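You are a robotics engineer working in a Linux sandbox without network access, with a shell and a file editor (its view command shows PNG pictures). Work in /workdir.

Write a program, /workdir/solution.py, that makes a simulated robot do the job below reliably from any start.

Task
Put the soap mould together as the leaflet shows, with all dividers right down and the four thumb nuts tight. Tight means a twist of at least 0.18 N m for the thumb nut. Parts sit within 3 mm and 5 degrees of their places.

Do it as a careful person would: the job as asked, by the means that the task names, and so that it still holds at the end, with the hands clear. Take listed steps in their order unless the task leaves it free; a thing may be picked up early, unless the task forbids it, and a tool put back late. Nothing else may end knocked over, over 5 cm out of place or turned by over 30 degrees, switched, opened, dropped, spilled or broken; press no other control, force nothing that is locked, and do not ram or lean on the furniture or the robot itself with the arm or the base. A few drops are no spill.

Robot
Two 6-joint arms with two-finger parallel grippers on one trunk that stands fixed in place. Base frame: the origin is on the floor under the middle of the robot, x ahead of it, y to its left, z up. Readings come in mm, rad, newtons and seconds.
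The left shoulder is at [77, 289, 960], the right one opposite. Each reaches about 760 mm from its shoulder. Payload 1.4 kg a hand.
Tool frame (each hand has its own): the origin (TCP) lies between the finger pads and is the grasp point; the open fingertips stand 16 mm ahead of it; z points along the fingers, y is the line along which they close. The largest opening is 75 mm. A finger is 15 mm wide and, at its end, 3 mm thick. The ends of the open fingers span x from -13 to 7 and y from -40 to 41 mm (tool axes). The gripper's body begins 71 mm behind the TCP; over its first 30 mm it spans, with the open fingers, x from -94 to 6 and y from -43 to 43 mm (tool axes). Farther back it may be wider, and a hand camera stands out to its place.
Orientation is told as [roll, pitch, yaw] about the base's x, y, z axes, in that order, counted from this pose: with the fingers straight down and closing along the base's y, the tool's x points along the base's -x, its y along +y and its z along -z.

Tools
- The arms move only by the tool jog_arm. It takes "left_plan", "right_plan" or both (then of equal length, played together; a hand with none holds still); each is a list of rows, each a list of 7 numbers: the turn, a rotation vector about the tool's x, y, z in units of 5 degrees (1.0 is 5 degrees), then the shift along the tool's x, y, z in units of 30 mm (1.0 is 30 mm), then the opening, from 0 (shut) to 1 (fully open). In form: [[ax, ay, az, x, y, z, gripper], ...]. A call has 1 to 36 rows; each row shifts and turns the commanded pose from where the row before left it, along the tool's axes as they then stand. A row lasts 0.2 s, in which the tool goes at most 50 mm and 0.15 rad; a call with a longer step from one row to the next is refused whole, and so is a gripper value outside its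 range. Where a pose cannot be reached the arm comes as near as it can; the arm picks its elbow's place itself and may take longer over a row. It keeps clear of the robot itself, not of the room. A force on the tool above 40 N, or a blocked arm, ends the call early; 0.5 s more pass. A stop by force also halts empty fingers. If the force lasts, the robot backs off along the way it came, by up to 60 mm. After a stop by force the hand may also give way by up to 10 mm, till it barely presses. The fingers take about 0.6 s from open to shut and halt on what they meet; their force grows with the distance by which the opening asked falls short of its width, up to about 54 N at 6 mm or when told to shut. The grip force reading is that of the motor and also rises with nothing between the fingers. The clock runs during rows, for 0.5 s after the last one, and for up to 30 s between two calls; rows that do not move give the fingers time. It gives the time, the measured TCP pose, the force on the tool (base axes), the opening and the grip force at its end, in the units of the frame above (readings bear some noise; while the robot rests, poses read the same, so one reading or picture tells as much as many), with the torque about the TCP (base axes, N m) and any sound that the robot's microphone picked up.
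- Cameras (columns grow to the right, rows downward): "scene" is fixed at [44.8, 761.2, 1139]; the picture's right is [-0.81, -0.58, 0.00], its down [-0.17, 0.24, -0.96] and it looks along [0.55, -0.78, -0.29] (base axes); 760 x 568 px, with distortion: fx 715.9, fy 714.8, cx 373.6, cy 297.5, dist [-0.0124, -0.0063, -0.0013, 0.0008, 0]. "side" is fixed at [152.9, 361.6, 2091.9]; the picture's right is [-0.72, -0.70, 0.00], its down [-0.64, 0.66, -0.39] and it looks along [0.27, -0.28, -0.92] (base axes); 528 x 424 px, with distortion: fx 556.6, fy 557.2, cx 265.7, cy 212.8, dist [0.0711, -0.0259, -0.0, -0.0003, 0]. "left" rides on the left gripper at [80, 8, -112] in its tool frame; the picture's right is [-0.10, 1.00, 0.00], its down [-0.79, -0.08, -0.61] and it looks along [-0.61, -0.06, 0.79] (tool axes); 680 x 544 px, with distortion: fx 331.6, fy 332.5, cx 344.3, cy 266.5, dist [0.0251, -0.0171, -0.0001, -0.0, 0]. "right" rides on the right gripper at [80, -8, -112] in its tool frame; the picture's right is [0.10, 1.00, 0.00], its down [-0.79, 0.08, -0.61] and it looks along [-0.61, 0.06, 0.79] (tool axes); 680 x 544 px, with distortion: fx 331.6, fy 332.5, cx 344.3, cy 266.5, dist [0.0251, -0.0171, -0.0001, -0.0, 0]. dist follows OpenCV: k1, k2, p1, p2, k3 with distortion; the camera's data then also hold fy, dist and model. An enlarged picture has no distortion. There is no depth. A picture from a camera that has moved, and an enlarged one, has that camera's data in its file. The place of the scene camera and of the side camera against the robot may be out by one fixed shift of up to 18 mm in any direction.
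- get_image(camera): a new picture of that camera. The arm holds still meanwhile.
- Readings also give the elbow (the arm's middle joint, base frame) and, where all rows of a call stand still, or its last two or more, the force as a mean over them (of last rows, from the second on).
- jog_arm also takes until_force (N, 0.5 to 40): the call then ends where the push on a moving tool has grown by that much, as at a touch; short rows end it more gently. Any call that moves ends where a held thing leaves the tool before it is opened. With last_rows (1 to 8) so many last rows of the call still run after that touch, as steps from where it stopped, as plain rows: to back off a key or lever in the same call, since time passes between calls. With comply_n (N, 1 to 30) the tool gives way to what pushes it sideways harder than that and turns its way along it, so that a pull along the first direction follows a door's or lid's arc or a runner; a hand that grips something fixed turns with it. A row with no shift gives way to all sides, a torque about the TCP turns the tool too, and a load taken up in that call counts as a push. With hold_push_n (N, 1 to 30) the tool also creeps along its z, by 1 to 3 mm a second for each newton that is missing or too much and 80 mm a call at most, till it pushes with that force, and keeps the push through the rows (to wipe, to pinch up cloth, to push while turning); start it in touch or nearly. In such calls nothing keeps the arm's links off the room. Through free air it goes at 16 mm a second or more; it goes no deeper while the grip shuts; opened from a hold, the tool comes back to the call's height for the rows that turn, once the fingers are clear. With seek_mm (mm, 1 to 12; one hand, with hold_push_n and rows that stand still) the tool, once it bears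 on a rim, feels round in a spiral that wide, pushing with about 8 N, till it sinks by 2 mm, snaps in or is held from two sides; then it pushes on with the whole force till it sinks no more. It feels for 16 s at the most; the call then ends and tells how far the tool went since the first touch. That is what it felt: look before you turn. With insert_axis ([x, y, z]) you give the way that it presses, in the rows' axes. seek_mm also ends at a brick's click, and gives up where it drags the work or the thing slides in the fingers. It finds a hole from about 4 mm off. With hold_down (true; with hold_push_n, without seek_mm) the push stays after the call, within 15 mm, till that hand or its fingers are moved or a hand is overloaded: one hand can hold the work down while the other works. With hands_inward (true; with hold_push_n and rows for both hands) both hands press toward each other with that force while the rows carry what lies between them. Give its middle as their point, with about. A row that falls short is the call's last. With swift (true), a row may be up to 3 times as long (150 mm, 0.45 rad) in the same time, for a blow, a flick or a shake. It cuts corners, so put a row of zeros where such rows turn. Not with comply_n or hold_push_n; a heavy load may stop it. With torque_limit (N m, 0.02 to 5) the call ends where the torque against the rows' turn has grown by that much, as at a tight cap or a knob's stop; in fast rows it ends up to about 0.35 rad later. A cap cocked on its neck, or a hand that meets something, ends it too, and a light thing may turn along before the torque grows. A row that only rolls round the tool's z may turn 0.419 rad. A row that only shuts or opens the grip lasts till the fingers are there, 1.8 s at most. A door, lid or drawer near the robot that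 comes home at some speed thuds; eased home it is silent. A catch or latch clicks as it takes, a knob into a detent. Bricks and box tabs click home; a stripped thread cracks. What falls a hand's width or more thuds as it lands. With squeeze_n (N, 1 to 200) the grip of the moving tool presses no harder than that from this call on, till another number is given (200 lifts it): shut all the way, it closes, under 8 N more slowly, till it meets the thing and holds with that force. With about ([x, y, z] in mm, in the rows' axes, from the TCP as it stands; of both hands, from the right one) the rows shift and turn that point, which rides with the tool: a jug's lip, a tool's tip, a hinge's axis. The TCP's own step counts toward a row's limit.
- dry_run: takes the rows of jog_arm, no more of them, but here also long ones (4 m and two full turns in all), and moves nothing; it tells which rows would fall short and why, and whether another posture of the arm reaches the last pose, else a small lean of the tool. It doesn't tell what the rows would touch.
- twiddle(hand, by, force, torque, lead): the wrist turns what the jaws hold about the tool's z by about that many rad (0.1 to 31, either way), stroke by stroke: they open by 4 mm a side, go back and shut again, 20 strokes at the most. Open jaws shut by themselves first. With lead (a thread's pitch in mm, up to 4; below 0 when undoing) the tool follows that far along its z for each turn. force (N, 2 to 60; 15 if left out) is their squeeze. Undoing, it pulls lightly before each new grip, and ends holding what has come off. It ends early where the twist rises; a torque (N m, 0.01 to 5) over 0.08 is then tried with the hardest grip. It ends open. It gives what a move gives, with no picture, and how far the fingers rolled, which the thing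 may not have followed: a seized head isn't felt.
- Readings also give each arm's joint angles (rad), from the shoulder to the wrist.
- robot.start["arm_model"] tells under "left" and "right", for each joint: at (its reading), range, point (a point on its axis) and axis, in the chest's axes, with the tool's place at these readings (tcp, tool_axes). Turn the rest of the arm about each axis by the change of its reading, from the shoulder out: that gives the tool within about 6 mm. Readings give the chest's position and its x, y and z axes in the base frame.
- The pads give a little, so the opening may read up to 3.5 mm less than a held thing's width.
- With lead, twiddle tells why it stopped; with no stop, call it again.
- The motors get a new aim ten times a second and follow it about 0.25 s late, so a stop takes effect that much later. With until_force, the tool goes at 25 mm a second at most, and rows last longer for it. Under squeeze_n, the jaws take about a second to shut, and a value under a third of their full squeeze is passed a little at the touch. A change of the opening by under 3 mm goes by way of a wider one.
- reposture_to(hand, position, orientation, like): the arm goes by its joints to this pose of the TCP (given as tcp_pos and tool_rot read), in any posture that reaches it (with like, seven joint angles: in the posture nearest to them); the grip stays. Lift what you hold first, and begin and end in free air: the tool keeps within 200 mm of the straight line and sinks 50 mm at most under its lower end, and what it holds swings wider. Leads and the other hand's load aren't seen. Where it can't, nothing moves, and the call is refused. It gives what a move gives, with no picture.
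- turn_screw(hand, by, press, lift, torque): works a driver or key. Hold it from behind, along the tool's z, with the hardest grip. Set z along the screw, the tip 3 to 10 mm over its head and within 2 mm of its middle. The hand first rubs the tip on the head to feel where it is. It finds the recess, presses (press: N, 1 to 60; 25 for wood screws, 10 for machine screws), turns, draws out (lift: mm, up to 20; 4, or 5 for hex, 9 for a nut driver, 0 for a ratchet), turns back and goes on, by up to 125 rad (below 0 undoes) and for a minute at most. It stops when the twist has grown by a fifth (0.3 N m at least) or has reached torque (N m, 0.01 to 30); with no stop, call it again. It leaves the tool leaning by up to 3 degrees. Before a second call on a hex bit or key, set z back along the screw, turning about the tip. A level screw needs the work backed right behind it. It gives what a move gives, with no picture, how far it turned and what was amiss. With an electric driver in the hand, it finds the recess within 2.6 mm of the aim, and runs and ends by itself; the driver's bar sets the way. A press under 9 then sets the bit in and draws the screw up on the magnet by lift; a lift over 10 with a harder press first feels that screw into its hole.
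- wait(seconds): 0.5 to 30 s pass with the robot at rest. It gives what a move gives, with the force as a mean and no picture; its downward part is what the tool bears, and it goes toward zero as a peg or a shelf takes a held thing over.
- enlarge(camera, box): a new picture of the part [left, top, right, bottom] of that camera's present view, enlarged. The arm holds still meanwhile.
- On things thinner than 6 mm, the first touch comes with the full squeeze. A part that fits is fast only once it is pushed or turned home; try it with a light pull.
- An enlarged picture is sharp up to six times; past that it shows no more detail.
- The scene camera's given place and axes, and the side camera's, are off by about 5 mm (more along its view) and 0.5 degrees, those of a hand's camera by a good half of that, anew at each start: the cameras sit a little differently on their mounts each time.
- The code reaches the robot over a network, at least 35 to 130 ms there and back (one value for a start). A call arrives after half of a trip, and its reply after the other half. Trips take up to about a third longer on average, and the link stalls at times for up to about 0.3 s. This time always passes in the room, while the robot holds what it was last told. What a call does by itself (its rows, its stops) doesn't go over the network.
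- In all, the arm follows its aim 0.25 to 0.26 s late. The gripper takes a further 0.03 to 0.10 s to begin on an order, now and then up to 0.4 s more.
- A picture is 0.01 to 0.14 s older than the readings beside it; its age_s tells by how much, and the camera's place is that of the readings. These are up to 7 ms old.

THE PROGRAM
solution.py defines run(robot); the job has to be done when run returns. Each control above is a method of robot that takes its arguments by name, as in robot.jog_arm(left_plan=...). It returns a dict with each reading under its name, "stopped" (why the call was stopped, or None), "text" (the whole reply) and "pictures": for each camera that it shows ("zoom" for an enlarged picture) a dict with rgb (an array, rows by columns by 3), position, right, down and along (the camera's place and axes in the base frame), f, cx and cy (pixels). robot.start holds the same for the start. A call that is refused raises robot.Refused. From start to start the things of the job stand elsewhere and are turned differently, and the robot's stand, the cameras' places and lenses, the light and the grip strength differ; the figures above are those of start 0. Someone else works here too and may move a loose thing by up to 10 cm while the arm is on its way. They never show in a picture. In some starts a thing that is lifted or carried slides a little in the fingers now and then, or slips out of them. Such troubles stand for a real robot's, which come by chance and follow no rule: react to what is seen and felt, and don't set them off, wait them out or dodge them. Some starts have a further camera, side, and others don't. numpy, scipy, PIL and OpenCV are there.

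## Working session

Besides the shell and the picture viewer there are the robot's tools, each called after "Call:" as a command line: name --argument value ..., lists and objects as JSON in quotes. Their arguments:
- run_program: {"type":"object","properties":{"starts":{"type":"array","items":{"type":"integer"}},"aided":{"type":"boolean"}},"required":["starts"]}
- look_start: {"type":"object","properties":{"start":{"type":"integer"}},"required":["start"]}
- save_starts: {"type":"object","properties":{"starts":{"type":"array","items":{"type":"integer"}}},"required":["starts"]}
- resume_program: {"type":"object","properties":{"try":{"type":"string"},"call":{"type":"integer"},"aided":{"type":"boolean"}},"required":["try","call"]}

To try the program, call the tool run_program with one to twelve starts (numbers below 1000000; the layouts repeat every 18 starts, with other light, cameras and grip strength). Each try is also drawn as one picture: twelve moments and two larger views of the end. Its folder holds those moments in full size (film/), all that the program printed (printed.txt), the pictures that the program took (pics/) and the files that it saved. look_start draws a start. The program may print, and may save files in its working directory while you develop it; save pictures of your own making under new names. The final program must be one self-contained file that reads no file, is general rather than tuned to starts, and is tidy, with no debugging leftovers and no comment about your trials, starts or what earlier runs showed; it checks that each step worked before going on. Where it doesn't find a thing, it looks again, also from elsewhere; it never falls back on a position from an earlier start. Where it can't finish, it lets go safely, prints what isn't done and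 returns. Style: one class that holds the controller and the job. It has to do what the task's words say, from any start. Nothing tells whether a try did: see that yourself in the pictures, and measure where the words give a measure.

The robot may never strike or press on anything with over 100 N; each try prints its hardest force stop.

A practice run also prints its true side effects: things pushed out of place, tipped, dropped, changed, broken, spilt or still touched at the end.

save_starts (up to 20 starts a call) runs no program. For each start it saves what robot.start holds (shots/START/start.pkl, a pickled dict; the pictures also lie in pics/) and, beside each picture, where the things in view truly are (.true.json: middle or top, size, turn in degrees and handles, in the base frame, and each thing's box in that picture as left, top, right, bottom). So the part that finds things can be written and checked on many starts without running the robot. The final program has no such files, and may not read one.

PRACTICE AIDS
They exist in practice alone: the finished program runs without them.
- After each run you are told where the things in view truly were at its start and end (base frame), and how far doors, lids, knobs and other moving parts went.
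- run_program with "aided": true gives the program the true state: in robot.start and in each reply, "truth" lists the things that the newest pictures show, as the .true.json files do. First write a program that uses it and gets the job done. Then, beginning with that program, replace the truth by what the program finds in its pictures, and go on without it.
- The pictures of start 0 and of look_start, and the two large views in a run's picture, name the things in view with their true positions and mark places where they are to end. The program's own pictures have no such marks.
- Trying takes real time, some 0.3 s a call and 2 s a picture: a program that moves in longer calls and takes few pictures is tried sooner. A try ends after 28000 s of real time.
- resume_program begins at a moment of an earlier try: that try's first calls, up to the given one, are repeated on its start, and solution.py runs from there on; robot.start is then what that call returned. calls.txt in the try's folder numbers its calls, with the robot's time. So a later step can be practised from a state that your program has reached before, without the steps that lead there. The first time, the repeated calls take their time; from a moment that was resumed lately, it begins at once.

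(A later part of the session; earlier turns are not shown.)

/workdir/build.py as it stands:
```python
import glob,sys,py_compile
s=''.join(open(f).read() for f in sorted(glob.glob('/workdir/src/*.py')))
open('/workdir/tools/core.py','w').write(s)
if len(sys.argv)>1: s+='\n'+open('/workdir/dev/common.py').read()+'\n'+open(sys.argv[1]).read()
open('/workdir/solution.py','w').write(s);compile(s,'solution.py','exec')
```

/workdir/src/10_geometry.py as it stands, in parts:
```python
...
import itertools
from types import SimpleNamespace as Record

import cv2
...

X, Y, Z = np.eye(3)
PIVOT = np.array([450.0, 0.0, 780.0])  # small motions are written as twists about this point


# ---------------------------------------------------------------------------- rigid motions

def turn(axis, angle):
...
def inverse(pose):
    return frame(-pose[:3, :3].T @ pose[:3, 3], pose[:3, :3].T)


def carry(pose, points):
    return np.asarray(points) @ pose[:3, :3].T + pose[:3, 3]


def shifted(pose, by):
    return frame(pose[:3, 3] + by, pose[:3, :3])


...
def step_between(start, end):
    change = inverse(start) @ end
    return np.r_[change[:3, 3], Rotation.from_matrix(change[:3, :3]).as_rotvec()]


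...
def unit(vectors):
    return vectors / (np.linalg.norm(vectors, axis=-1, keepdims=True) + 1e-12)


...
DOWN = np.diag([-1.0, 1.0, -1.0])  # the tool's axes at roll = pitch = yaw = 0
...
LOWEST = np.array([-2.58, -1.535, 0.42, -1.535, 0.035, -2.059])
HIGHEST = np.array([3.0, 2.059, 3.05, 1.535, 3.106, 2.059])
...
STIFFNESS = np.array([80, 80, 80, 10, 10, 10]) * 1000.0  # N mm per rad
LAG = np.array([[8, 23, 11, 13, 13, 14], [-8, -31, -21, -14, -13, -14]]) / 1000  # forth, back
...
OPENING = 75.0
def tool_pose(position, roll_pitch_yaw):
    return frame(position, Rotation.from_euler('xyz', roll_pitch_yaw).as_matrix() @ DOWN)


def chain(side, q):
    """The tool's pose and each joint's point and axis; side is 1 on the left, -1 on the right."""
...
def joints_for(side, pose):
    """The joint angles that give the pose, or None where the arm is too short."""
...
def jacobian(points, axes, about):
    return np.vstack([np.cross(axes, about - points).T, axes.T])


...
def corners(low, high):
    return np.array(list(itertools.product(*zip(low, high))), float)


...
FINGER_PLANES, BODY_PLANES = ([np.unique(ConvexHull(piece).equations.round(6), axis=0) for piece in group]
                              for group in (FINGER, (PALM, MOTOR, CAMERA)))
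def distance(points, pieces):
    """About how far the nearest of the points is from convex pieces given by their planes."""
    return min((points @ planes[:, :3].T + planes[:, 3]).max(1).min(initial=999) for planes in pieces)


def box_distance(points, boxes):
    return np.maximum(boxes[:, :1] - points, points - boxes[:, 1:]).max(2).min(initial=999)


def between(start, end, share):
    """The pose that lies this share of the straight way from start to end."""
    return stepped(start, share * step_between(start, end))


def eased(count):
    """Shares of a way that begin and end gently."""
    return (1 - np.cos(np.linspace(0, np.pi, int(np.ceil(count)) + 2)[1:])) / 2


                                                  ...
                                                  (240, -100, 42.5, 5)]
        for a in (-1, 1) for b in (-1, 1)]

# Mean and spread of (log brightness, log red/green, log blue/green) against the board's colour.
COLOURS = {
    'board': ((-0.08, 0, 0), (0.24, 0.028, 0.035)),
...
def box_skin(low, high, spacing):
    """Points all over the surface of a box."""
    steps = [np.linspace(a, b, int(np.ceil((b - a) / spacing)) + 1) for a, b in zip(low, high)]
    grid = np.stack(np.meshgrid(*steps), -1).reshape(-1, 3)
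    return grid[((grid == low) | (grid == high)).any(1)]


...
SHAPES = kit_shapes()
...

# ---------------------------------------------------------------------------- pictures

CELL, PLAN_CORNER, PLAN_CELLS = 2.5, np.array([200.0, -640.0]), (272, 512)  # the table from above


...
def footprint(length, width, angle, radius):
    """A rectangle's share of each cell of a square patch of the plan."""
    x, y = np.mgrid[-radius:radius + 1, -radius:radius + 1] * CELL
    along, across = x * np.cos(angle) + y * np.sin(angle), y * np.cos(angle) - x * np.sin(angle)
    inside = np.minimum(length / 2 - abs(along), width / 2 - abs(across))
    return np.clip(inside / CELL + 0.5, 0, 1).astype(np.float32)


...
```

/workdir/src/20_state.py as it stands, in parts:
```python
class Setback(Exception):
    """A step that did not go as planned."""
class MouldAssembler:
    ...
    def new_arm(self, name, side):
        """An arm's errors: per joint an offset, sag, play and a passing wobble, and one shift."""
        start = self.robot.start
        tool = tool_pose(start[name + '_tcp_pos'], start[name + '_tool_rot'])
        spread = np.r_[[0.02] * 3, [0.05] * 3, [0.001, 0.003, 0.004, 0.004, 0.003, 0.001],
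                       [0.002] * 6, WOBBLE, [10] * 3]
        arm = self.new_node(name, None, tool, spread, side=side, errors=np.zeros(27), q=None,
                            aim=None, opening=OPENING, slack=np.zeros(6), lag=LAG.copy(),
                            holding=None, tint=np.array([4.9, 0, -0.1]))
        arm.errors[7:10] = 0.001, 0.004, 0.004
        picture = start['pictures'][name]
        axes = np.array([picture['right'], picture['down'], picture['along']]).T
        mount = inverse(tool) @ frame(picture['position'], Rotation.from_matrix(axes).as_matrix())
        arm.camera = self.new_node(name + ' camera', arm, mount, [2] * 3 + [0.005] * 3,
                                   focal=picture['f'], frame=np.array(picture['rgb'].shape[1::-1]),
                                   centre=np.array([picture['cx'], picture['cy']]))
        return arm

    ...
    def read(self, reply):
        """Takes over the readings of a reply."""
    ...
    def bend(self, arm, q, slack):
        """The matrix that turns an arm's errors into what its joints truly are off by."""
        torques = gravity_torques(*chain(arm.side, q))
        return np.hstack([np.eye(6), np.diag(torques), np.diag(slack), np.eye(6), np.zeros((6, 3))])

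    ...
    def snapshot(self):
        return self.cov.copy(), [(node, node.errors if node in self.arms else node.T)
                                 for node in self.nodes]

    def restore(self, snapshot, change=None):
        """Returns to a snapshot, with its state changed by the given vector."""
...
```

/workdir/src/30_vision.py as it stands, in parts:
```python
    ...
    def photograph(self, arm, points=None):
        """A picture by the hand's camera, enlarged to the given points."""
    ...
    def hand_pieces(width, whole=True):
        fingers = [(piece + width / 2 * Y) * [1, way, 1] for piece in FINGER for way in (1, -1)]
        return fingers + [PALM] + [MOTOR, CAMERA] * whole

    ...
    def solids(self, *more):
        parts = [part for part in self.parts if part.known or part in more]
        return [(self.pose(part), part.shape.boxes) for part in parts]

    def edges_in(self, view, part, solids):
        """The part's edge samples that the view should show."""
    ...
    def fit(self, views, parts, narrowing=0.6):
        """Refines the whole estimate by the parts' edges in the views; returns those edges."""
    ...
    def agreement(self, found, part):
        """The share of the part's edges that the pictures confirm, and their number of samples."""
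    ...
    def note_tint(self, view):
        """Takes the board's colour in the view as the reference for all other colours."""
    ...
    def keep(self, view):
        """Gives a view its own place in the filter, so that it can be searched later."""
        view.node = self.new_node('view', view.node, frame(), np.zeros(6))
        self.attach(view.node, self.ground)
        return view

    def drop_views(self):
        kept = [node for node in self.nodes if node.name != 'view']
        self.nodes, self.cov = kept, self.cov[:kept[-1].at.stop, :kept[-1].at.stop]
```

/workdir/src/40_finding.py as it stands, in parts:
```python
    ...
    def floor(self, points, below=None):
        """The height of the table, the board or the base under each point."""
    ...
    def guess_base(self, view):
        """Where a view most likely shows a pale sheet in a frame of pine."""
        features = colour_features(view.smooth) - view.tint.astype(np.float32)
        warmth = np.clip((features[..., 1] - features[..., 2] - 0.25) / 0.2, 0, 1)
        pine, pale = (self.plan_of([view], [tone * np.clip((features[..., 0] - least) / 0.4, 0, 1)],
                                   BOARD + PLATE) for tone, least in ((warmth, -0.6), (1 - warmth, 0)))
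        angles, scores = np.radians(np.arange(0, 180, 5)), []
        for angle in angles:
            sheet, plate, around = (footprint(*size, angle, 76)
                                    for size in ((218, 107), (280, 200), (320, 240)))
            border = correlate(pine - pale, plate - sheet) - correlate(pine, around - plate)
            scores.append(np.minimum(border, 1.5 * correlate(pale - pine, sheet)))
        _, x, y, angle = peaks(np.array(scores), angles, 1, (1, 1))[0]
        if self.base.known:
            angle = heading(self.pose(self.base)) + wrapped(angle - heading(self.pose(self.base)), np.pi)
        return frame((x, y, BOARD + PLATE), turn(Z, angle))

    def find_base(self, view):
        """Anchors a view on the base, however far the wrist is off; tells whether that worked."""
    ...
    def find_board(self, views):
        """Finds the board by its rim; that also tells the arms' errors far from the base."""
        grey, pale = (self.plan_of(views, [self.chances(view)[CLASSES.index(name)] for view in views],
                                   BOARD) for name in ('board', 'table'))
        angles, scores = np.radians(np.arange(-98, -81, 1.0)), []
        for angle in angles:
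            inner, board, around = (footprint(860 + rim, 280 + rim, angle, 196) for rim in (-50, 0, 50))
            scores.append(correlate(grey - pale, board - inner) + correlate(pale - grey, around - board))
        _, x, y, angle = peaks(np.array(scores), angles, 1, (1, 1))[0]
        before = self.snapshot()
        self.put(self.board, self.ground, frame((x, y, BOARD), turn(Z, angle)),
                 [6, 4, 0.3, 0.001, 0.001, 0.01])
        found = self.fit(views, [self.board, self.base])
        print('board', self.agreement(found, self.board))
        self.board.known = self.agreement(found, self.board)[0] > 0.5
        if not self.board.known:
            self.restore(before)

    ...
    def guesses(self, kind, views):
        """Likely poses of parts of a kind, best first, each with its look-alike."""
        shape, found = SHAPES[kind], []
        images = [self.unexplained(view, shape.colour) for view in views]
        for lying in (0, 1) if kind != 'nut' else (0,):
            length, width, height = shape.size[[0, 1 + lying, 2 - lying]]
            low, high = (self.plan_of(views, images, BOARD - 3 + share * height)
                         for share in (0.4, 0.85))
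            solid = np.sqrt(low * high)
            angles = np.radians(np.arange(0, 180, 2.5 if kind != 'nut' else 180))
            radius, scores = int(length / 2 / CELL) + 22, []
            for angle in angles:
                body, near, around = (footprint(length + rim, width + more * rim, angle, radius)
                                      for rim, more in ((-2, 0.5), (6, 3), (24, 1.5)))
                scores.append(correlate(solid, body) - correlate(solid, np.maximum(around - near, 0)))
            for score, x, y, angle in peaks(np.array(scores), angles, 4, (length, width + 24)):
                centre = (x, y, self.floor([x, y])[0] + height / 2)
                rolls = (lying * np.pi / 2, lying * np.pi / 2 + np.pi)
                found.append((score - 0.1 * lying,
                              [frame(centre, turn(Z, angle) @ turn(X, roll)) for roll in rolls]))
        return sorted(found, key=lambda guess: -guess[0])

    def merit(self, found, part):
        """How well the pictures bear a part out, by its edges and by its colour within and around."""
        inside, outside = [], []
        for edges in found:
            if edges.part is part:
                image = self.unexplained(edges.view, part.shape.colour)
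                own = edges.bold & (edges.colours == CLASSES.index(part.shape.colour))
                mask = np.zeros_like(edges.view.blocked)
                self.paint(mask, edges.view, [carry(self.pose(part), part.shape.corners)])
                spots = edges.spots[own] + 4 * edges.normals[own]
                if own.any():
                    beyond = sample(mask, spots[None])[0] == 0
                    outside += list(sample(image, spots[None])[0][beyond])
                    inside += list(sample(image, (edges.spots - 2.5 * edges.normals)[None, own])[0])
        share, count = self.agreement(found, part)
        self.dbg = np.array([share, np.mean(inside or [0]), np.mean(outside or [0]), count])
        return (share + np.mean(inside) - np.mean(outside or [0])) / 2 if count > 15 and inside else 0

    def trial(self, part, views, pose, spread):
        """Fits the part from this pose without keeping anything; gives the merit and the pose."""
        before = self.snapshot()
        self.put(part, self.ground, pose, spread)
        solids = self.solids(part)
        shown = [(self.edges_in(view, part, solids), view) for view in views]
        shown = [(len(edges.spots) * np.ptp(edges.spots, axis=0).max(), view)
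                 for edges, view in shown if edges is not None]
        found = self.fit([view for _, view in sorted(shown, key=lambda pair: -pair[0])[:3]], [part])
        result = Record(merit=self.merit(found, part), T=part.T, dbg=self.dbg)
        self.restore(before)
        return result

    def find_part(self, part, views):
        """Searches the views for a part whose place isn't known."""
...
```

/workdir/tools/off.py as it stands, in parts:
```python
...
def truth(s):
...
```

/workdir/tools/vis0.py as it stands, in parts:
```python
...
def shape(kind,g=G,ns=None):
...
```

```bash
cd /workdir && cat > src/50_motion.py <<'EOF'
    # ------------------------------------------------------------------------ moving

    def joints(self, arm, pose, margin=0.05):
        """The joint readings at which the hand truly has this pose, or None if out of reach."""
        q = joints_for(arm.side, shifted(pose, -arm.errors[24:]))
        if q is not None:
            q = q - (arm.true_q - arm.q if margin > 0.05 else self.bend(arm, q, arm.slack) @ arm.errors)
            if np.all((q > LOWEST + margin) & (q < HIGHEST - margin)):
                return q
        return None

    def send(self, aims, **options):
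        """Plays joint aims, given for one arm or both, as rows; raises Setback at a stop."""
        rows = {arm: [] for arm in aims}
        for targets in zip(*aims.values()):
            steps = [step_between(chain(arm.side, arm.aim)[0], chain(arm.side, target)[0])
                     for arm, target in zip(aims, targets)]
            count = 1 + int(max(np.linalg.norm(step.reshape(2, 3), axis=1) @ [0, 0] +
                                max(np.linalg.norm(step[:3]) / 44, np.linalg.norm(step[3:]) / 0.135)
                                for step in steps))
            for arm, target in zip(aims, targets):
                poses = [chain(arm.side, q)[0] for q in np.linspace(arm.aim, target, count + 1)]
                for step in map(step_between, poses, poses[1:]):
                    rows[arm].append([*(np.degrees(step[3:]) / 5).tolist(), *(step[:3] / 30).tolist(),
                                      float(arm.opening / OPENING)])
                arm.aim = target
        for first in range(0, len(rows[arm]), 36):
            self.read(self.robot.jog_arm(**{arm.name + '_plan': rows[arm][first:first + 36]
                                            for arm in aims}, **options))
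            if self.reply['stopped']:
                reason = self.reply['stopped']
                for arm in aims:
                    self.regain(arm)
                raise Setback('the arm was stopped: ' + reason)

    def regain(self, arm):
        """Sets the arm's aim anew after a call that left it unknown."""
        aim = arm.q + arm.lag.mean(0)
        pose = chain(arm.side, aim)[0]
        angles = Rotation.from_matrix(pose[:3, :3] @ DOWN).as_euler('xyz')
        try:
            self.read(self.robot.reposture_to(hand=arm.name, position=pose[:3, 3].tolist(),
                                              orientation=angles.tolist()))
        except self.robot.Refused as refusal:
            print('regain refused', refusal)
        arm.aim = aim

    def bias(self, arm, force=np.zeros(3), point=None):
        """What the aims must lead by to bear the load and to push with a force at a point."""
        pose, points, axes = chain(arm.side, arm.q)
        torques = np.zeros(6)
        if arm.holding:
            point = carry(pose, arm.holding.T[:3, 3]) if point is None else point
            force = force + WEIGHTS[arm.holding.name] * Z
        torques = jacobian(points, axes, pose[:3, 3] if point is None else point)[:3].T @ force
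        return torques / STIFFNESS

    def lead(self, arm, path):
        """The aims that make the joints follow a path in spite of their friction."""
        anchor, lag, aims = arm.q, arm.lag.mean(0), []
        for q in path:
            moved = abs(q - anchor) > 4e-4
            lag = np.where(moved, np.where(q > anchor, *arm.lag), lag)
            anchor = np.where(moved, q, anchor)
            aims.append(q + lag)
        return np.array(aims) + self.bias(arm)

    def follow(self, paths, rest=1, learn=True):
        """Takes one arm or both along paths of joint readings, one reading a row."""
        starts = {arm: arm.q for arm in paths}
        self.send({arm: self.lead(arm, [*path, *[path[-1]] * rest]) for arm, path in paths.items()})
        for arm, path in paths.items():
            last = path[-1] - (path[-4] if len(path) > 3 else starts[arm])
            sure = learn & (abs(last) > 0.002) & (np.sign(last) * (arm.q - starts[arm]) > 0.004)
            change = np.where(sure, np.clip(path[-1] - arm.q, -0.006, 0.006), 0)
            arm.lag = np.clip(arm.lag + 0.4 * change * [last > 0, last < 0], LAG - 0.012, LAG + 0.012)
            self.note('follow', arm, np.round((path[-1] - arm.q) * 1e3, 1), np.round(last * 1e3))

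    def straight(self, arm, goal, speed, start=None):
        """The joint path for a straight way at a top speed in mm a row."""
        start = arm.T if start is None else start
        step = step_between(start, goal)
        length = max(np.linalg.norm(step[:3]), 250 * np.linalg.norm(step[3:]))
        path = [self.joints(arm, between(start, goal, share), 0) for share in eased(1.5 * length / speed)]
        if any(q is None for q in path):
            raise Setback('a straight way leaves the reach of the arm')
        return path

    def line(self, arm, goal, speed=10, **options):
        self.follow({arm: self.straight(arm, goal, speed)}, **options)

    def grip(self, arm, opening, squeeze=None):
        arm.opening = opening
        self.send({arm: [arm.aim] * 2}, **({'squeeze_n': squeeze} if squeeze else {}))

    # ------------------------------------------------------------------------ keeping clear

    def obstacles(self, arm, without=()):
        """Points on everything that this arm has to keep clear of."""
        clouds = [carry(self.pose(part), part.shape.skin) for part in self.parts
                  if part.known and part is not arm.holding and part not in without]
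        if self.board.known:
            clouds.append(carry(self.pose(self.board), LEAFLET))
        other = self.left if arm is self.right else self.right
        ball = 45 * unit(corners((-1, -1, -1), (1, 1, 1)))
        clouds += [carry(other.T, box_skin(piece.min(0) - 15, piece.max(0) + 15, 20))
                   for piece in self.hand_pieces(other.width)]
        clouds += [centre + ball for centre in np.linspace(other.links[2:4], other.links[3:5], 8).reshape(-1, 3)]
        return np.vstack(clouds)

    def clearance(self, pose, width, cloud, load=None):
        """The gap between a hand, with a load given as (shape, pose in the hand), and the room."""
        local = carry(inverse(pose), cloud)
        near = local[np.all((local > (-150, -110, -290)) & (local < (160, 110, 60)), 1)]
        low = near[near[:, 2] > -110]
        gaps = [distance(near, BODY_PLANES),
                distance(np.c_[low[:, 0], abs(low[:, 1]) - width / 2, low[:, 2]], FINGER_PLANES)]
        outline = np.vstack(self.hand_pieces(width))
        if load:
            gaps.append(box_distance(carry(inverse(load[1]), local), load[0].bounds[None]))
            outline = np.vstack([outline, carry(load[1], load[0].corners)])
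        outline = carry(pose, outline)
        gaps.append((outline[:, 2] - self.floor(outline)).min())
        if self.board.known:
            gaps.append(WALL - carry(inverse(self.pose(self.board)), outline)[:, 0].max())
        return min(gaps)

    def hand_at(self, arm, q):
        return shifted(chain(arm.side, q + arm.true_q - arm.q)[0], arm.errors[24:])

    def route(self, arm, goal):
        """A joint path to these readings, raised as far as it takes to pass over everything."""
        cloud, width = self.obstacles(arm), max(arm.width, arm.opening)
        load = arm.holding and (arm.holding.shape, arm.holding.T)
        raising, routes = np.array([0, -1, 0, 1, 0, 0]), []
        ends = [self.hand_at(arm, q) for q in (arm.q, goal)]
        least = [min(18, self.clearance(pose, width, cloud, load) - 2) for pose in ends]
        for lifts in sorted(itertools.product((0, 0.1, 0.2, 0.35), repeat=2), key=sum):
            stops = np.clip([arm.q, arm.q + lifts[0] * raising, goal + lifts[1] * raising, goal],
                            LOWEST + 0.02, HIGHEST - 0.02)
            lengths = [1e-3 + np.linalg.norm((b - a) * [420, 420, 330, 260, 240, 240]) for a, b in zip(stops, stops[1:])]
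            marks = np.r_[0, np.cumsum(lengths)]
            shares = eased(1.5 * marks[-1] / 42 + 1) * marks[-1]
            path = np.array([np.interp(shares, marks, column) for column in stops.T]).T
            worst = 99
            for share in np.arange(10, marks[-1], 18):
                pose = self.hand_at(arm, np.array([np.interp(share, marks, column) for column in stops.T]))
                needed = min(18, least[0] + share / 6, least[1] + (marks[-1] - share) / 6)
                worst = min(worst, self.clearance(pose, width, cloud, load) - needed)
                if worst < -6:
                    break
            if worst >= 0:
                return path
            routes.append((worst, path))
        worst, path = max(routes, key=lambda route: route[0])
        if worst < -6:
            raise Setback('there is no free way for the %s arm' % arm.name)
        return path

    def travel(self, arm, pose):
        goal = self.joints(arm, pose)
        if goal is None:
            raise Setback('a pose is out of the reach of the %s arm' % arm.name)
        self.follow({arm: self.route(arm, goal)})

    def travel_both(self, poses):
        """Moves both hands at once, between places high above the work."""
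        paths = {arm: self.route(arm, self.joints(arm, pose)) for arm, pose in poses.items()}
        count = max(map(len, paths.values()))
        self.follow({arm: [*path, *[path[-1]] * (count - len(path))] for arm, path in paths.items()})

EOF
python3 - <<'EOF'
p='/workdir/src/50_motion.py';s=open(p).read()
s=s.replace("""max(np.linalg.norm(step.reshape(2, 3), axis=1) @ [0, 0] +
                                max(np.linalg.norm(step[:3]) / 44, np.linalg.norm(step[3:]) / 0.135)
                                for step in steps))""","""(np.linalg.norm(np.reshape(steps, (-1, 2, 3)), axis=2) / [44, 0.135]).max())""").replace("        torques = np.zeros(6)\n","")
open(p,'w').write(s)
p='/workdir/src/10_geometry.py';s=open(p).read()
s=s.replace("""
# Mean and spread of (log brightness""","""WEIGHTS = {'end': 1.0, 'side': 0.55, 'long divider': 0.6, 'short divider': 0.3, 'nut': 0.15}  # N

# In the board's axes (x to the right, y away from the robot): the leaflet's easel and the wall.
LEAFLET = np.array([(x, 155 + 0.72 * z, z) for x in range(-235, 226, 10) for z in range(0, 271, 10)])
WALL = 570.0

# Mean and spread of (log brightness""",1)
s=s.replace("""        for a in (-1, 1) for b in (-1, 1)]
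WEIGHTS""","""        for a in (-1, 1) for b in (-1, 1)]
WEIGHTS""")
open(p,'w').write(s)
EOF
cat > src/60_survey.py <<'EOF'
    # ------------------------------------------------------------------------ looking

    def look(self, arm, points=None, parts=None):
        """Takes a picture and refines the estimate by it; notes how well each part is borne out."""
        view = self.photograph(arm, points)
        self.note_tint(view)
        parts, before = [part for part in parts or self.parts if part.known], self.snapshot()
        found = self.fit([view], parts)
        seen = {part: self.agreement(found, part) for part in parts}
        doubtful = [part for part in parts if seen[part][1] > 12 and seen[part][0] < 0.45]
        if doubtful:
            self.restore(before)
            self.fit([view], [part for part in parts if part not in doubtful])
        view.seen = seen
        self.note('look', arm, view)
        return view

    def outlook(self, arm, index):
        position, angles = OUTLOOKS[index]
        return tool_pose(np.multiply(position, (1, arm.side, 1)), np.radians(angles) * (arm.side, 1, arm.side))

    def survey(self, outlooks):
        """Looks over the table with both hands and searches for all that isn't known."""
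        views = []
        for index in outlooks:
            for arm in self.arms:
                arm.opening = 0
            self.travel_both({arm: self.outlook(arm, index) for arm in self.arms})
            for arm in self.arms:
                if arm.anchored:
                    views.append(self.keep(self.look(arm)))
                else:
                    view = self.photograph(arm)
                    arm.anchored = self.find_base(view)
                    views += [self.keep(view)] if arm.anchored else []
            if len(views) > 3 and not self.board.known:
                self.find_board(views)
                for view in views:
                    self.note_tint(view)
        for part in sorted(self.kit, key=lambda part: SEARCH_ORDER.index(part.name)):
            if not part.known and self.board.known:
                self.find_part(part, views)
        self.drop_views()
        return views

EOF
python3 - <<'EOF'
p='/workdir/src/10_geometry.py';s=open(p).read()
s=s.replace("from types import SimpleNamespace as Record\n","")
s=s.replace("""X, Y, Z = np.eye(3)
""","""X, Y, Z = np.eye(3)
""")
s=s.replace("""# ---------------------------------------------------------------------------- rigid motions
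""","""class Record:
    \"\"\"A plain bundle of named values.\"\"\"

    def __init__(self, **values):
        vars(self).update(values)


# ---------------------------------------------------------------------------- rigid motions
""",1)
s=s.replace("""

# ---------------------------------------------------------------------------- pictures
""","""SEARCH_ORDER = ['short divider', 'long divider', 'side', 'end', 'nut']

# Where the left hand looks at the table from, as position and degrees; the right one mirrors it.
OUTLOOKS = [((330, 130, 1040), (0, -15, -15)), ((370, 110, 970), (-15, -12, 25)),
            ((420, 370, 1020), (0, -20, 10)), ((290, 360, 1000), (0, 5, 35)),
            ((380, 190, 960), (0, -5, -60)), ((400, 250, 990), (-12, -12, 50)),
            ((320, 310, 1040), (0, -15, 0))]


# ---------------------------------------------------------------------------- pictures
""",1)
open(p,'w').write(s)
p='/workdir/src/20_state.py';s=open(p).read()
s=s.replace("holding=None, tint","holding=None, anchored=False, tint")
open(p,'w').write(s)
p='/workdir/src/40_finding.py';s=open(p).read()
import re
s=re.sub(r" *print\(.*\n","",s)
s=s.replace("        self.dbg = np.array([share, np.mean(inside or [0]), np.mean(outside or [0]), count])\n","").replace(", dbg=self.dbg","")
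open(p,'w').write(s)
EOF
cat > dev/common.py <<'EOF'
import pickle, os, time, traceback, sys
np.set_printoptions(suppress=True, linewidth=220, precision=2, legacy='1.25')
class Tap:
    """counts calls"""
    def __init__(s, robot, n=0): s.r=robot; s.n=n; s.start=robot.start; s.Refused=robot.Refused; s.log=[]
    def __getattr__(s, k):
        f=getattr(s.r,k)
        def g(**a):
            r=f(**a); s.n+=1; s.t=r.get('time_s',getattr(s,'t',0))
            if 'leant' in r['text'] or 'sound' in r['text'] or 'heard' in r['text']:
                for l in r['text'].split('\n'):
                    if 'leant' in l or 'sound' in l or 'heard' in l: L('   !!',s.n,l[:200])
            return r
        return g
LOG=open('log.txt','w')
def L(*a): print(*a,file=LOG,flush=True)
def overlay(a,v,sc=1):
    im=v.rgb[:,:,::-1].copy();so=a.solids()
    for b in [p for p in a.parts if p.known]:
        s=a.edges_in(v,b,so)
        if s is None: continue
        for p,t,k in zip(s.spots,s.tangents,s.bold): cv2.line(im,tuple(((p-t)*16).astype(int).tolist()),tuple(((p+t)*16).astype(int).tolist()),(0,255,0) if k else(255,0,255),1,cv2.LINE_AA,4)
    return im
class Dev(MouldAssembler):
    def note(self, what, *a):
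        n=self.robot.n;t=self.reply['time_s']
        if what=='look':
            arm,v=a;cv2.imwrite('o%04d_%s.jpg'%(n,arm.name[0]),overlay(self,v),[1,88])
            L(n,t,'look',arm.name,' '.join('%s %.2f/%d'%(p.name[:2],*s) for p,s in v.seen.items() if s[1]>5))
        else: L(n,t,what,*[getattr(x,'name',x) if isinstance(x,Record) else x for x in a])
    def save(self, tag=''):
        d={k:v for k,v in vars(self).items() if k not in('robot','reply')}
        def enc(x):
            return x
        class P(pickle.Pickler):
            def persistent_id(s,o):
                if o is Record: return 'R'
                for k,sh in SHAPES.items():
                    if o is sh: return 'S'+k
        with open('state%04d.pkl'%self.robot.n,'wb') as f: P(f).dump(d)
        L(self.robot.n,'saved',tag)
    @classmethod
    def load(cls, robot, path):
        class U(pickle.Unpickler):
            def persistent_load(s,k): return Record if k=='R' else SHAPES[k[1:]]
        a=cls.__new__(cls);vars(a).update(U(open(path,'rb')).load());a.robot=Tap(robot,int(path[-8:-4]));a.reply=robot.start
        if 'left_tcp_pos' in robot.start: a.read(robot.start)
        return a
    def show(self):
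        for p in self.parts:
            T=self.pose(p);L('  ',p.name,p.known,T[:3,3].round(1),np.degrees(Rotation.from_matrix(T[:3,:3]).as_euler('xyz')).round(1),round(getattr(p,'merit',0),2))
EOF
cat > dev/e1.py <<'EOF'
def run(robot):
    a=Dev(Tap(robot))
    a.survey([0,1,2,3]);a.show();a.save('survey')
    for arm in a.arms: L(arm.errors[:6]*1e3,arm.errors[24:],arm.lag*1e3)
    print('calls',a.robot.n)
EOF
python3 build.py dev/e1.py && python3 - <<'EOF'
import sys;sys.path.insert(0,'/workdir/tools')
from off import *
print([np.round(p,0) for p in carry(truth(0)[0][1],[[0,0,0],[100,0,0],[0,100,0]])])
EOF
```

```text
Traceback (most recent call last):
  File "/workdir/build.py", line 5, in <module>
    open('/workdir/solution.py','w').write(s);compile(s,'solution.py','exec')
                                              ~~~~~~~^^^^^^^^^^^^^^^^^^^^^^^^
  File "solution.py", line 842
    inner, board, around = (foot            scores.append(correlate(grey - pale, board - inner) + correlate(pale - grey, around - board))
                           ^
SyntaxError: '(' was never closed
```

```bash
cd /workdir && python3 - <<'EOF'
p='/workdir/src/40_finding.py';s=open(p).read()
s=s.replace("sheet, plate, around = (foot                                    for size","sheet, plate, around = (footprint(*size, angle, 76)\n                                    for size")
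s=s.replace("inner, board, around = (foot            scores","inner, board, around = (footprint(860 + rim, 280 + rim, angle, 196) for rim in (-50, 0, 50))\n            scores")
s=s.replace("body, near, around = (foot                                      for rim","body, near, around = (footprint(length + rim, width + more * rim, angle, radius)\n                                      for rim")
open(p,'w').write(s)
EOF
python3 build.py dev/e1.py && sed -n 45,175p src/40_finding.py; git init -q . 2>/dev/null; printf 'runs/\nshots/\nv/\nstart0/\n*.pkl\npics/\n__pycache__\n' > .gitignore; git add -A >/dev/null 2>&1; git -c user.name=a -c user.email=a@a commit -qm base && echo committed
```

```text
    def guess_base(self, view):
        """Where a view most likely shows a pale sheet in a frame of pine."""
        features = colour_features(view.smooth) - view.tint.astype(np.float32)
        warmth = np.clip((features[..., 1] - features[..., 2] - 0.25) / 0.2, 0, 1)
        pine, pale = (self.plan_of([view], [tone * np.clip((features[..., 0] - least) / 0.4, 0, 1)],
                                   BOARD + PLATE) for tone, least in ((warmth, -0.6), (1 - warmth, 0)))
        angles, scores = np.radians(np.arange(0, 180, 5)), []
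        for angle in angles:
            sheet, plate, around = (footprint(*size, angle, 76)
                                    for size in ((218, 107), (280, 200), (320, 240)))
            border = correlate(pine - pale, plate - sheet) - correlate(pine, around - plate)
            scores.append(np.minimum(border, 1.5 * correlate(pale - pine, sheet)))
        _, x, y, angle = peaks(np.array(scores), angles, 1, (1, 1))[0]
        if self.base.known:
            angle = heading(self.pose(self.base)) + wrapped(angle - heading(self.pose(self.base)), np.pi)
        return frame((x, y, BOARD + PLATE), turn(Z, angle))

    def find_base(self, view):
        """Anchors a view on the base, however far the wrist is off; tells whether that worked."""
        base, arm, before, tint, trials = self.base, view.arm, self.snapshot(), view.tint, []
        for tilt in itertools.product((0, -0.06, 0.06), repeat=2):
            guess = np.zeros(len(self.cov))
            guess[arm.at][3:5] = tilt
            self.restore(before, guess)
            view.tint, known = tint, base.known
            pose = self.guess_base(view)
            if not known:
                self.put(base, self.ground, pose, [2, 2, 0.3, 0.001, 0.001, 0.02])
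            self.impose(base, view.node, inverse(self.pose(view.node)) @ pose, [7, 7, 30, 0.2, 0.2, 0.05])
            base.known = True
            self.note_tint(view)
            share, count = self.agreement(self.fit([view], [base], 0.8), base)
            trials.append((share * min(1, count / 150), self.snapshot(), view.tint))
            base.known = known
            if trials[-1][0] > 0.85:
                break
        share, after, found_tint = max(trials, key=lambda trial: trial[0])
        found = share > 0.72
        self.restore(after if found else before)
        view.tint = arm.tint = found_tint if found else tint
        base.known |= found
        return found

    def find_board(self, views):
        """Finds the board by its rim; that also tells the arms' errors far from the base."""
        grey, pale = (self.plan_of(views, [self.chances(view)[CLASSES.index(name)] for view in views],
                                   BOARD) for name in ('board', 'table'))
        angles, scores = np.radians(np.arange(-98, -81, 1.0)), []
        for angle in angles:
            inner, board, around = (footprint(860 + rim, 280 + rim, angle, 196) for rim in (-50, 0, 50))
            scores.append(correlate(grey - pale, board - inner) + correlate(pale - grey, around - board))
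        _, x, y, angle = peaks(np.array(scores), angles, 1, (1, 1))[0]
        before = self.snapshot()
        self.put(self.board, self.ground, frame((x, y, BOARD), turn(Z, angle)),
                 [6, 4, 0.3, 0.001, 0.001, 0.01])
        found = self.fit(views, [self.board, self.base])
        self.board.known = self.agreement(found, self.board)[0] > 0.5
        if not self.board.known:
            self.restore(before)

    def unexplained(self, view, colour):
        """Each pixel's chance of showing something of this colour other than base and pegs."""
        covered = np.zeros_like(view.blocked)
        if colour in ('pine', 'white'):
            self.paint(covered, view, [carry(self.pose(self.base), self.base.shape.corners)])
        return self.chances(view)[CLASSES.index(colour)] * (1 - np.float32(0.6) * covered)

    def guesses(self, kind, views):
        """Likely poses of parts of a kind, best first, each with its look-alike."""
        shape, found = SHAPES[kind], []
        images = [self.unexplained(view, shape.colour) for view in views]
        for lying in (0, 1) if kind != 'nut' else (0,):
            length, width, height = shape.size[[0, 1 + lying, 2 - lying]]
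            low, high = (self.plan_of(views, images, BOARD - 3 + share * height)
                         for share in (0.4, 0.85))
            solid = np.sqrt(low * high)
            angles = np.radians(np.arange(0, 180, 2.5 if kind != 'nut' else 180))
            radius, scores = int(length / 2 / CELL) + 22, []
            for angle in angles:
                body, near, around = (footprint(length + rim, width + more * rim, angle, radius)
                                      for rim, more in ((-2, 0.5), (6, 3), (24, 1.5)))
                scores.append(correlate(solid, body) - correlate(solid, np.maximum(around - near, 0)))
            for score, x, y, angle in peaks(np.array(scores), angles, 4, (length, width + 24)):
                centre = (x, y, self.floor([x, y])[0] + height / 2)
                rolls = (lying * np.pi / 2, lying * np.pi / 2 + np.pi)
                found.append((score - 0.1 * lying,
                              [frame(centre, turn(Z, angle) @ turn(X, roll)) for roll in rolls]))
        return sorted(found, key=lambda guess: -guess[0])

    def merit(self, found, part):
        """How well the pictures bear a part out, by its edges and by its colour within and around."""
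        inside, outside = [], []
        for edges in found:
            if edges.part is part:
                image = self.unexplained(edges.view, part.shape.colour)
                own = edges.bold & (edges.colours == CLASSES.index(part.shape.colour))
                mask = np.zeros_like(edges.view.blocked)
                self.paint(mask, edges.view, [carry(self.pose(part), part.shape.corners)])
                spots = edges.spots[own] + 4 * edges.normals[own]
                if own.any():
                    beyond = sample(mask, spots[None])[0] == 0
                    outside += list(sample(image, spots[None])[0][beyond])
                    inside += list(sample(image, (edges.spots - 2.5 * edges.normals)[None, own])[0])
        share, count = self.agreement(found, part)
        return (share + np.mean(inside) - np.mean(outside or [0])) / 2 if count > 15 and inside else 0

    def trial(self, part, views, pose, spread):
        """Fits the part from this pose without keeping anything; gives the merit and the pose."""
        before = self.snapshot()
        self.put(part, self.ground, pose, spread)
        solids = self.solids(part)
        shown = [(self.edges_in(view, part, solids), view) for view in views]
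        shown = [(len(edges.spots) * np.ptp(edges.spots, axis=0).max(), view)
                 for edges, view in shown if edges is not None]
        found = self.fit([view for _, view in sorted(shown, key=lambda pair: -pair[0])[:3]], [part])
        result = Record(merit=self.merit(found, part), T=part.T)
        self.restore(before)
        return result

    def find_part(self, part, views):
        """Searches the views for a part whose place isn't known."""
        spread = [3, 3, 3, 0.1, 0.1, 0.001] if part.name == 'nut' else [5, 3, 3, 0.12, 0.02, 0.025]
        trials = []
        for score, poses in self.guesses(part.name, views)[:4]:
            if score > 0.12 and all(trial.merit < 0.72 for trial in trials):
                trials += [self.trial(part, views, pose, spread) for pose in poses]
        best = max(trials, key=lambda trial: trial.merit, default=None)
        if best and best.merit > 0.45:
            self.put(part, self.ground, self.pose(self.ground) @ best.T, np.multiply(spread, 0.6))
            part.known = Truebash: git: command not found
```

Call:
run_program --starts '[0]'

```text
start 0: the program crashed; ended at 13 s after 9 calls; force stops 0; side effects: none; picture: runs/011_start0/film.png
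truly, at the start (base frame, mm): mould base middle [584.0, 27.0, 779.0], turned -89.0 degrees; mould end middle [721.0, -286.0, 765.0], turned -136.0 degrees; mould side middle [650.0, 323.0, 766.0], turned -89.0 degrees; short divider middle [451.0, 265.0, 774.0], turned -89.0 degrees; mould end middle [585.0, -238.0, 766.0], turned -78.0 degrees; mould side middle [590.0, 322.0, 766.0], turned -89.0 degrees; short divider middle [457.0, -215.0, 774.0], turned -89.0 degrees; long divider middle [530.0, 321.0, 774.0], turned -89.0 degrees; thumb nut middle [527.0, -179.0, 755.0], turned -89.0 degrees; thumb nut middle [501.0, -227.0, 755.0], turned -116.0 degrees; thumb nut middle [527.0, -391.0, 755.0], turned 137.0 degrees; thumb nut middle [576.0, -446.0, 748.0], turned -110.0 degrees; mould kit board middle [554.0, 26.0, 752.0], turned -89.0 degrees
truly, at the end (base frame, mm): mould base middle [584.0, 27.0, 779.0], turned -89.0 degrees; mould end middle [721.0, -286.0, 765.0], turned -136.0 degrees; mould side middle [650.0, 323.0, 766.0], turned -89.0 degrees; short divider middle [451.0, 265.0, 774.0], turned -89.0 degrees; mould end middle [585.0, -238.0, 766.0], turned -78.0 degrees; mould side middle [590.0, 322.0, 766.0], turned -89.0 degrees; short divider middle [457.0, -215.0, 774.0], turned -89.0 degrees; long divider middle [530.0, 321.0, 774.0], turned -89.0 degrees; thumb nut middle [527.0, -179.0, 755.0], turned -89.0 degrees; thumb nut middle [501.0, -227.0, 755.0], turned -116.0 degrees; thumb nut middle [527.0, -391.0, 755.0], turned 137.0 degrees; thumb nut middle [576.0, -446.0, 748.0], turned -110.0 degrees
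Traceback (most recent call last):
  File "solution.py", line 1194, in run
    a.survey([0,1,2,3]);a.show();a.save('survey')
    ~~~~~~~~^^^^^^^^^^^
  File "solution.py", line 1121, in survey
    self.travel_both({arm: self.outlook(arm, index) for arm in self.arms})
    ~~~~~~~~~~~~~~~~^^^^^^^^^^^^^^^^^^^^^^^^^^^^^^^^^^^^^^^^^^^^^^^^^^^^^^
  File "solution.py", line 1090, in travel_both
    paths = {arm: self.route(arm, self.joints(arm, pose)) for arm, pose in poses.items()}
                  ~~~~~~~~~~^^^^^^^^^^^^^^^^^^^^^^^^^^^^^
  File "solution.py", line 1058, in route
    ends = [self.hand_at(arm, q) for q in (arm.q, goal)]
            ~~~~~~~~~~~~^^^^^^^^
  File "solution.py", line 1051, in hand_at
    return shifted(chain(arm.side, q + arm.true_q - arm.q)[0], arm.errors[24:])
                                   ~~^~~~~~~~~~~~
TypeError: unsupported operand type(s) for +: 'NoneType' and 'float'
```

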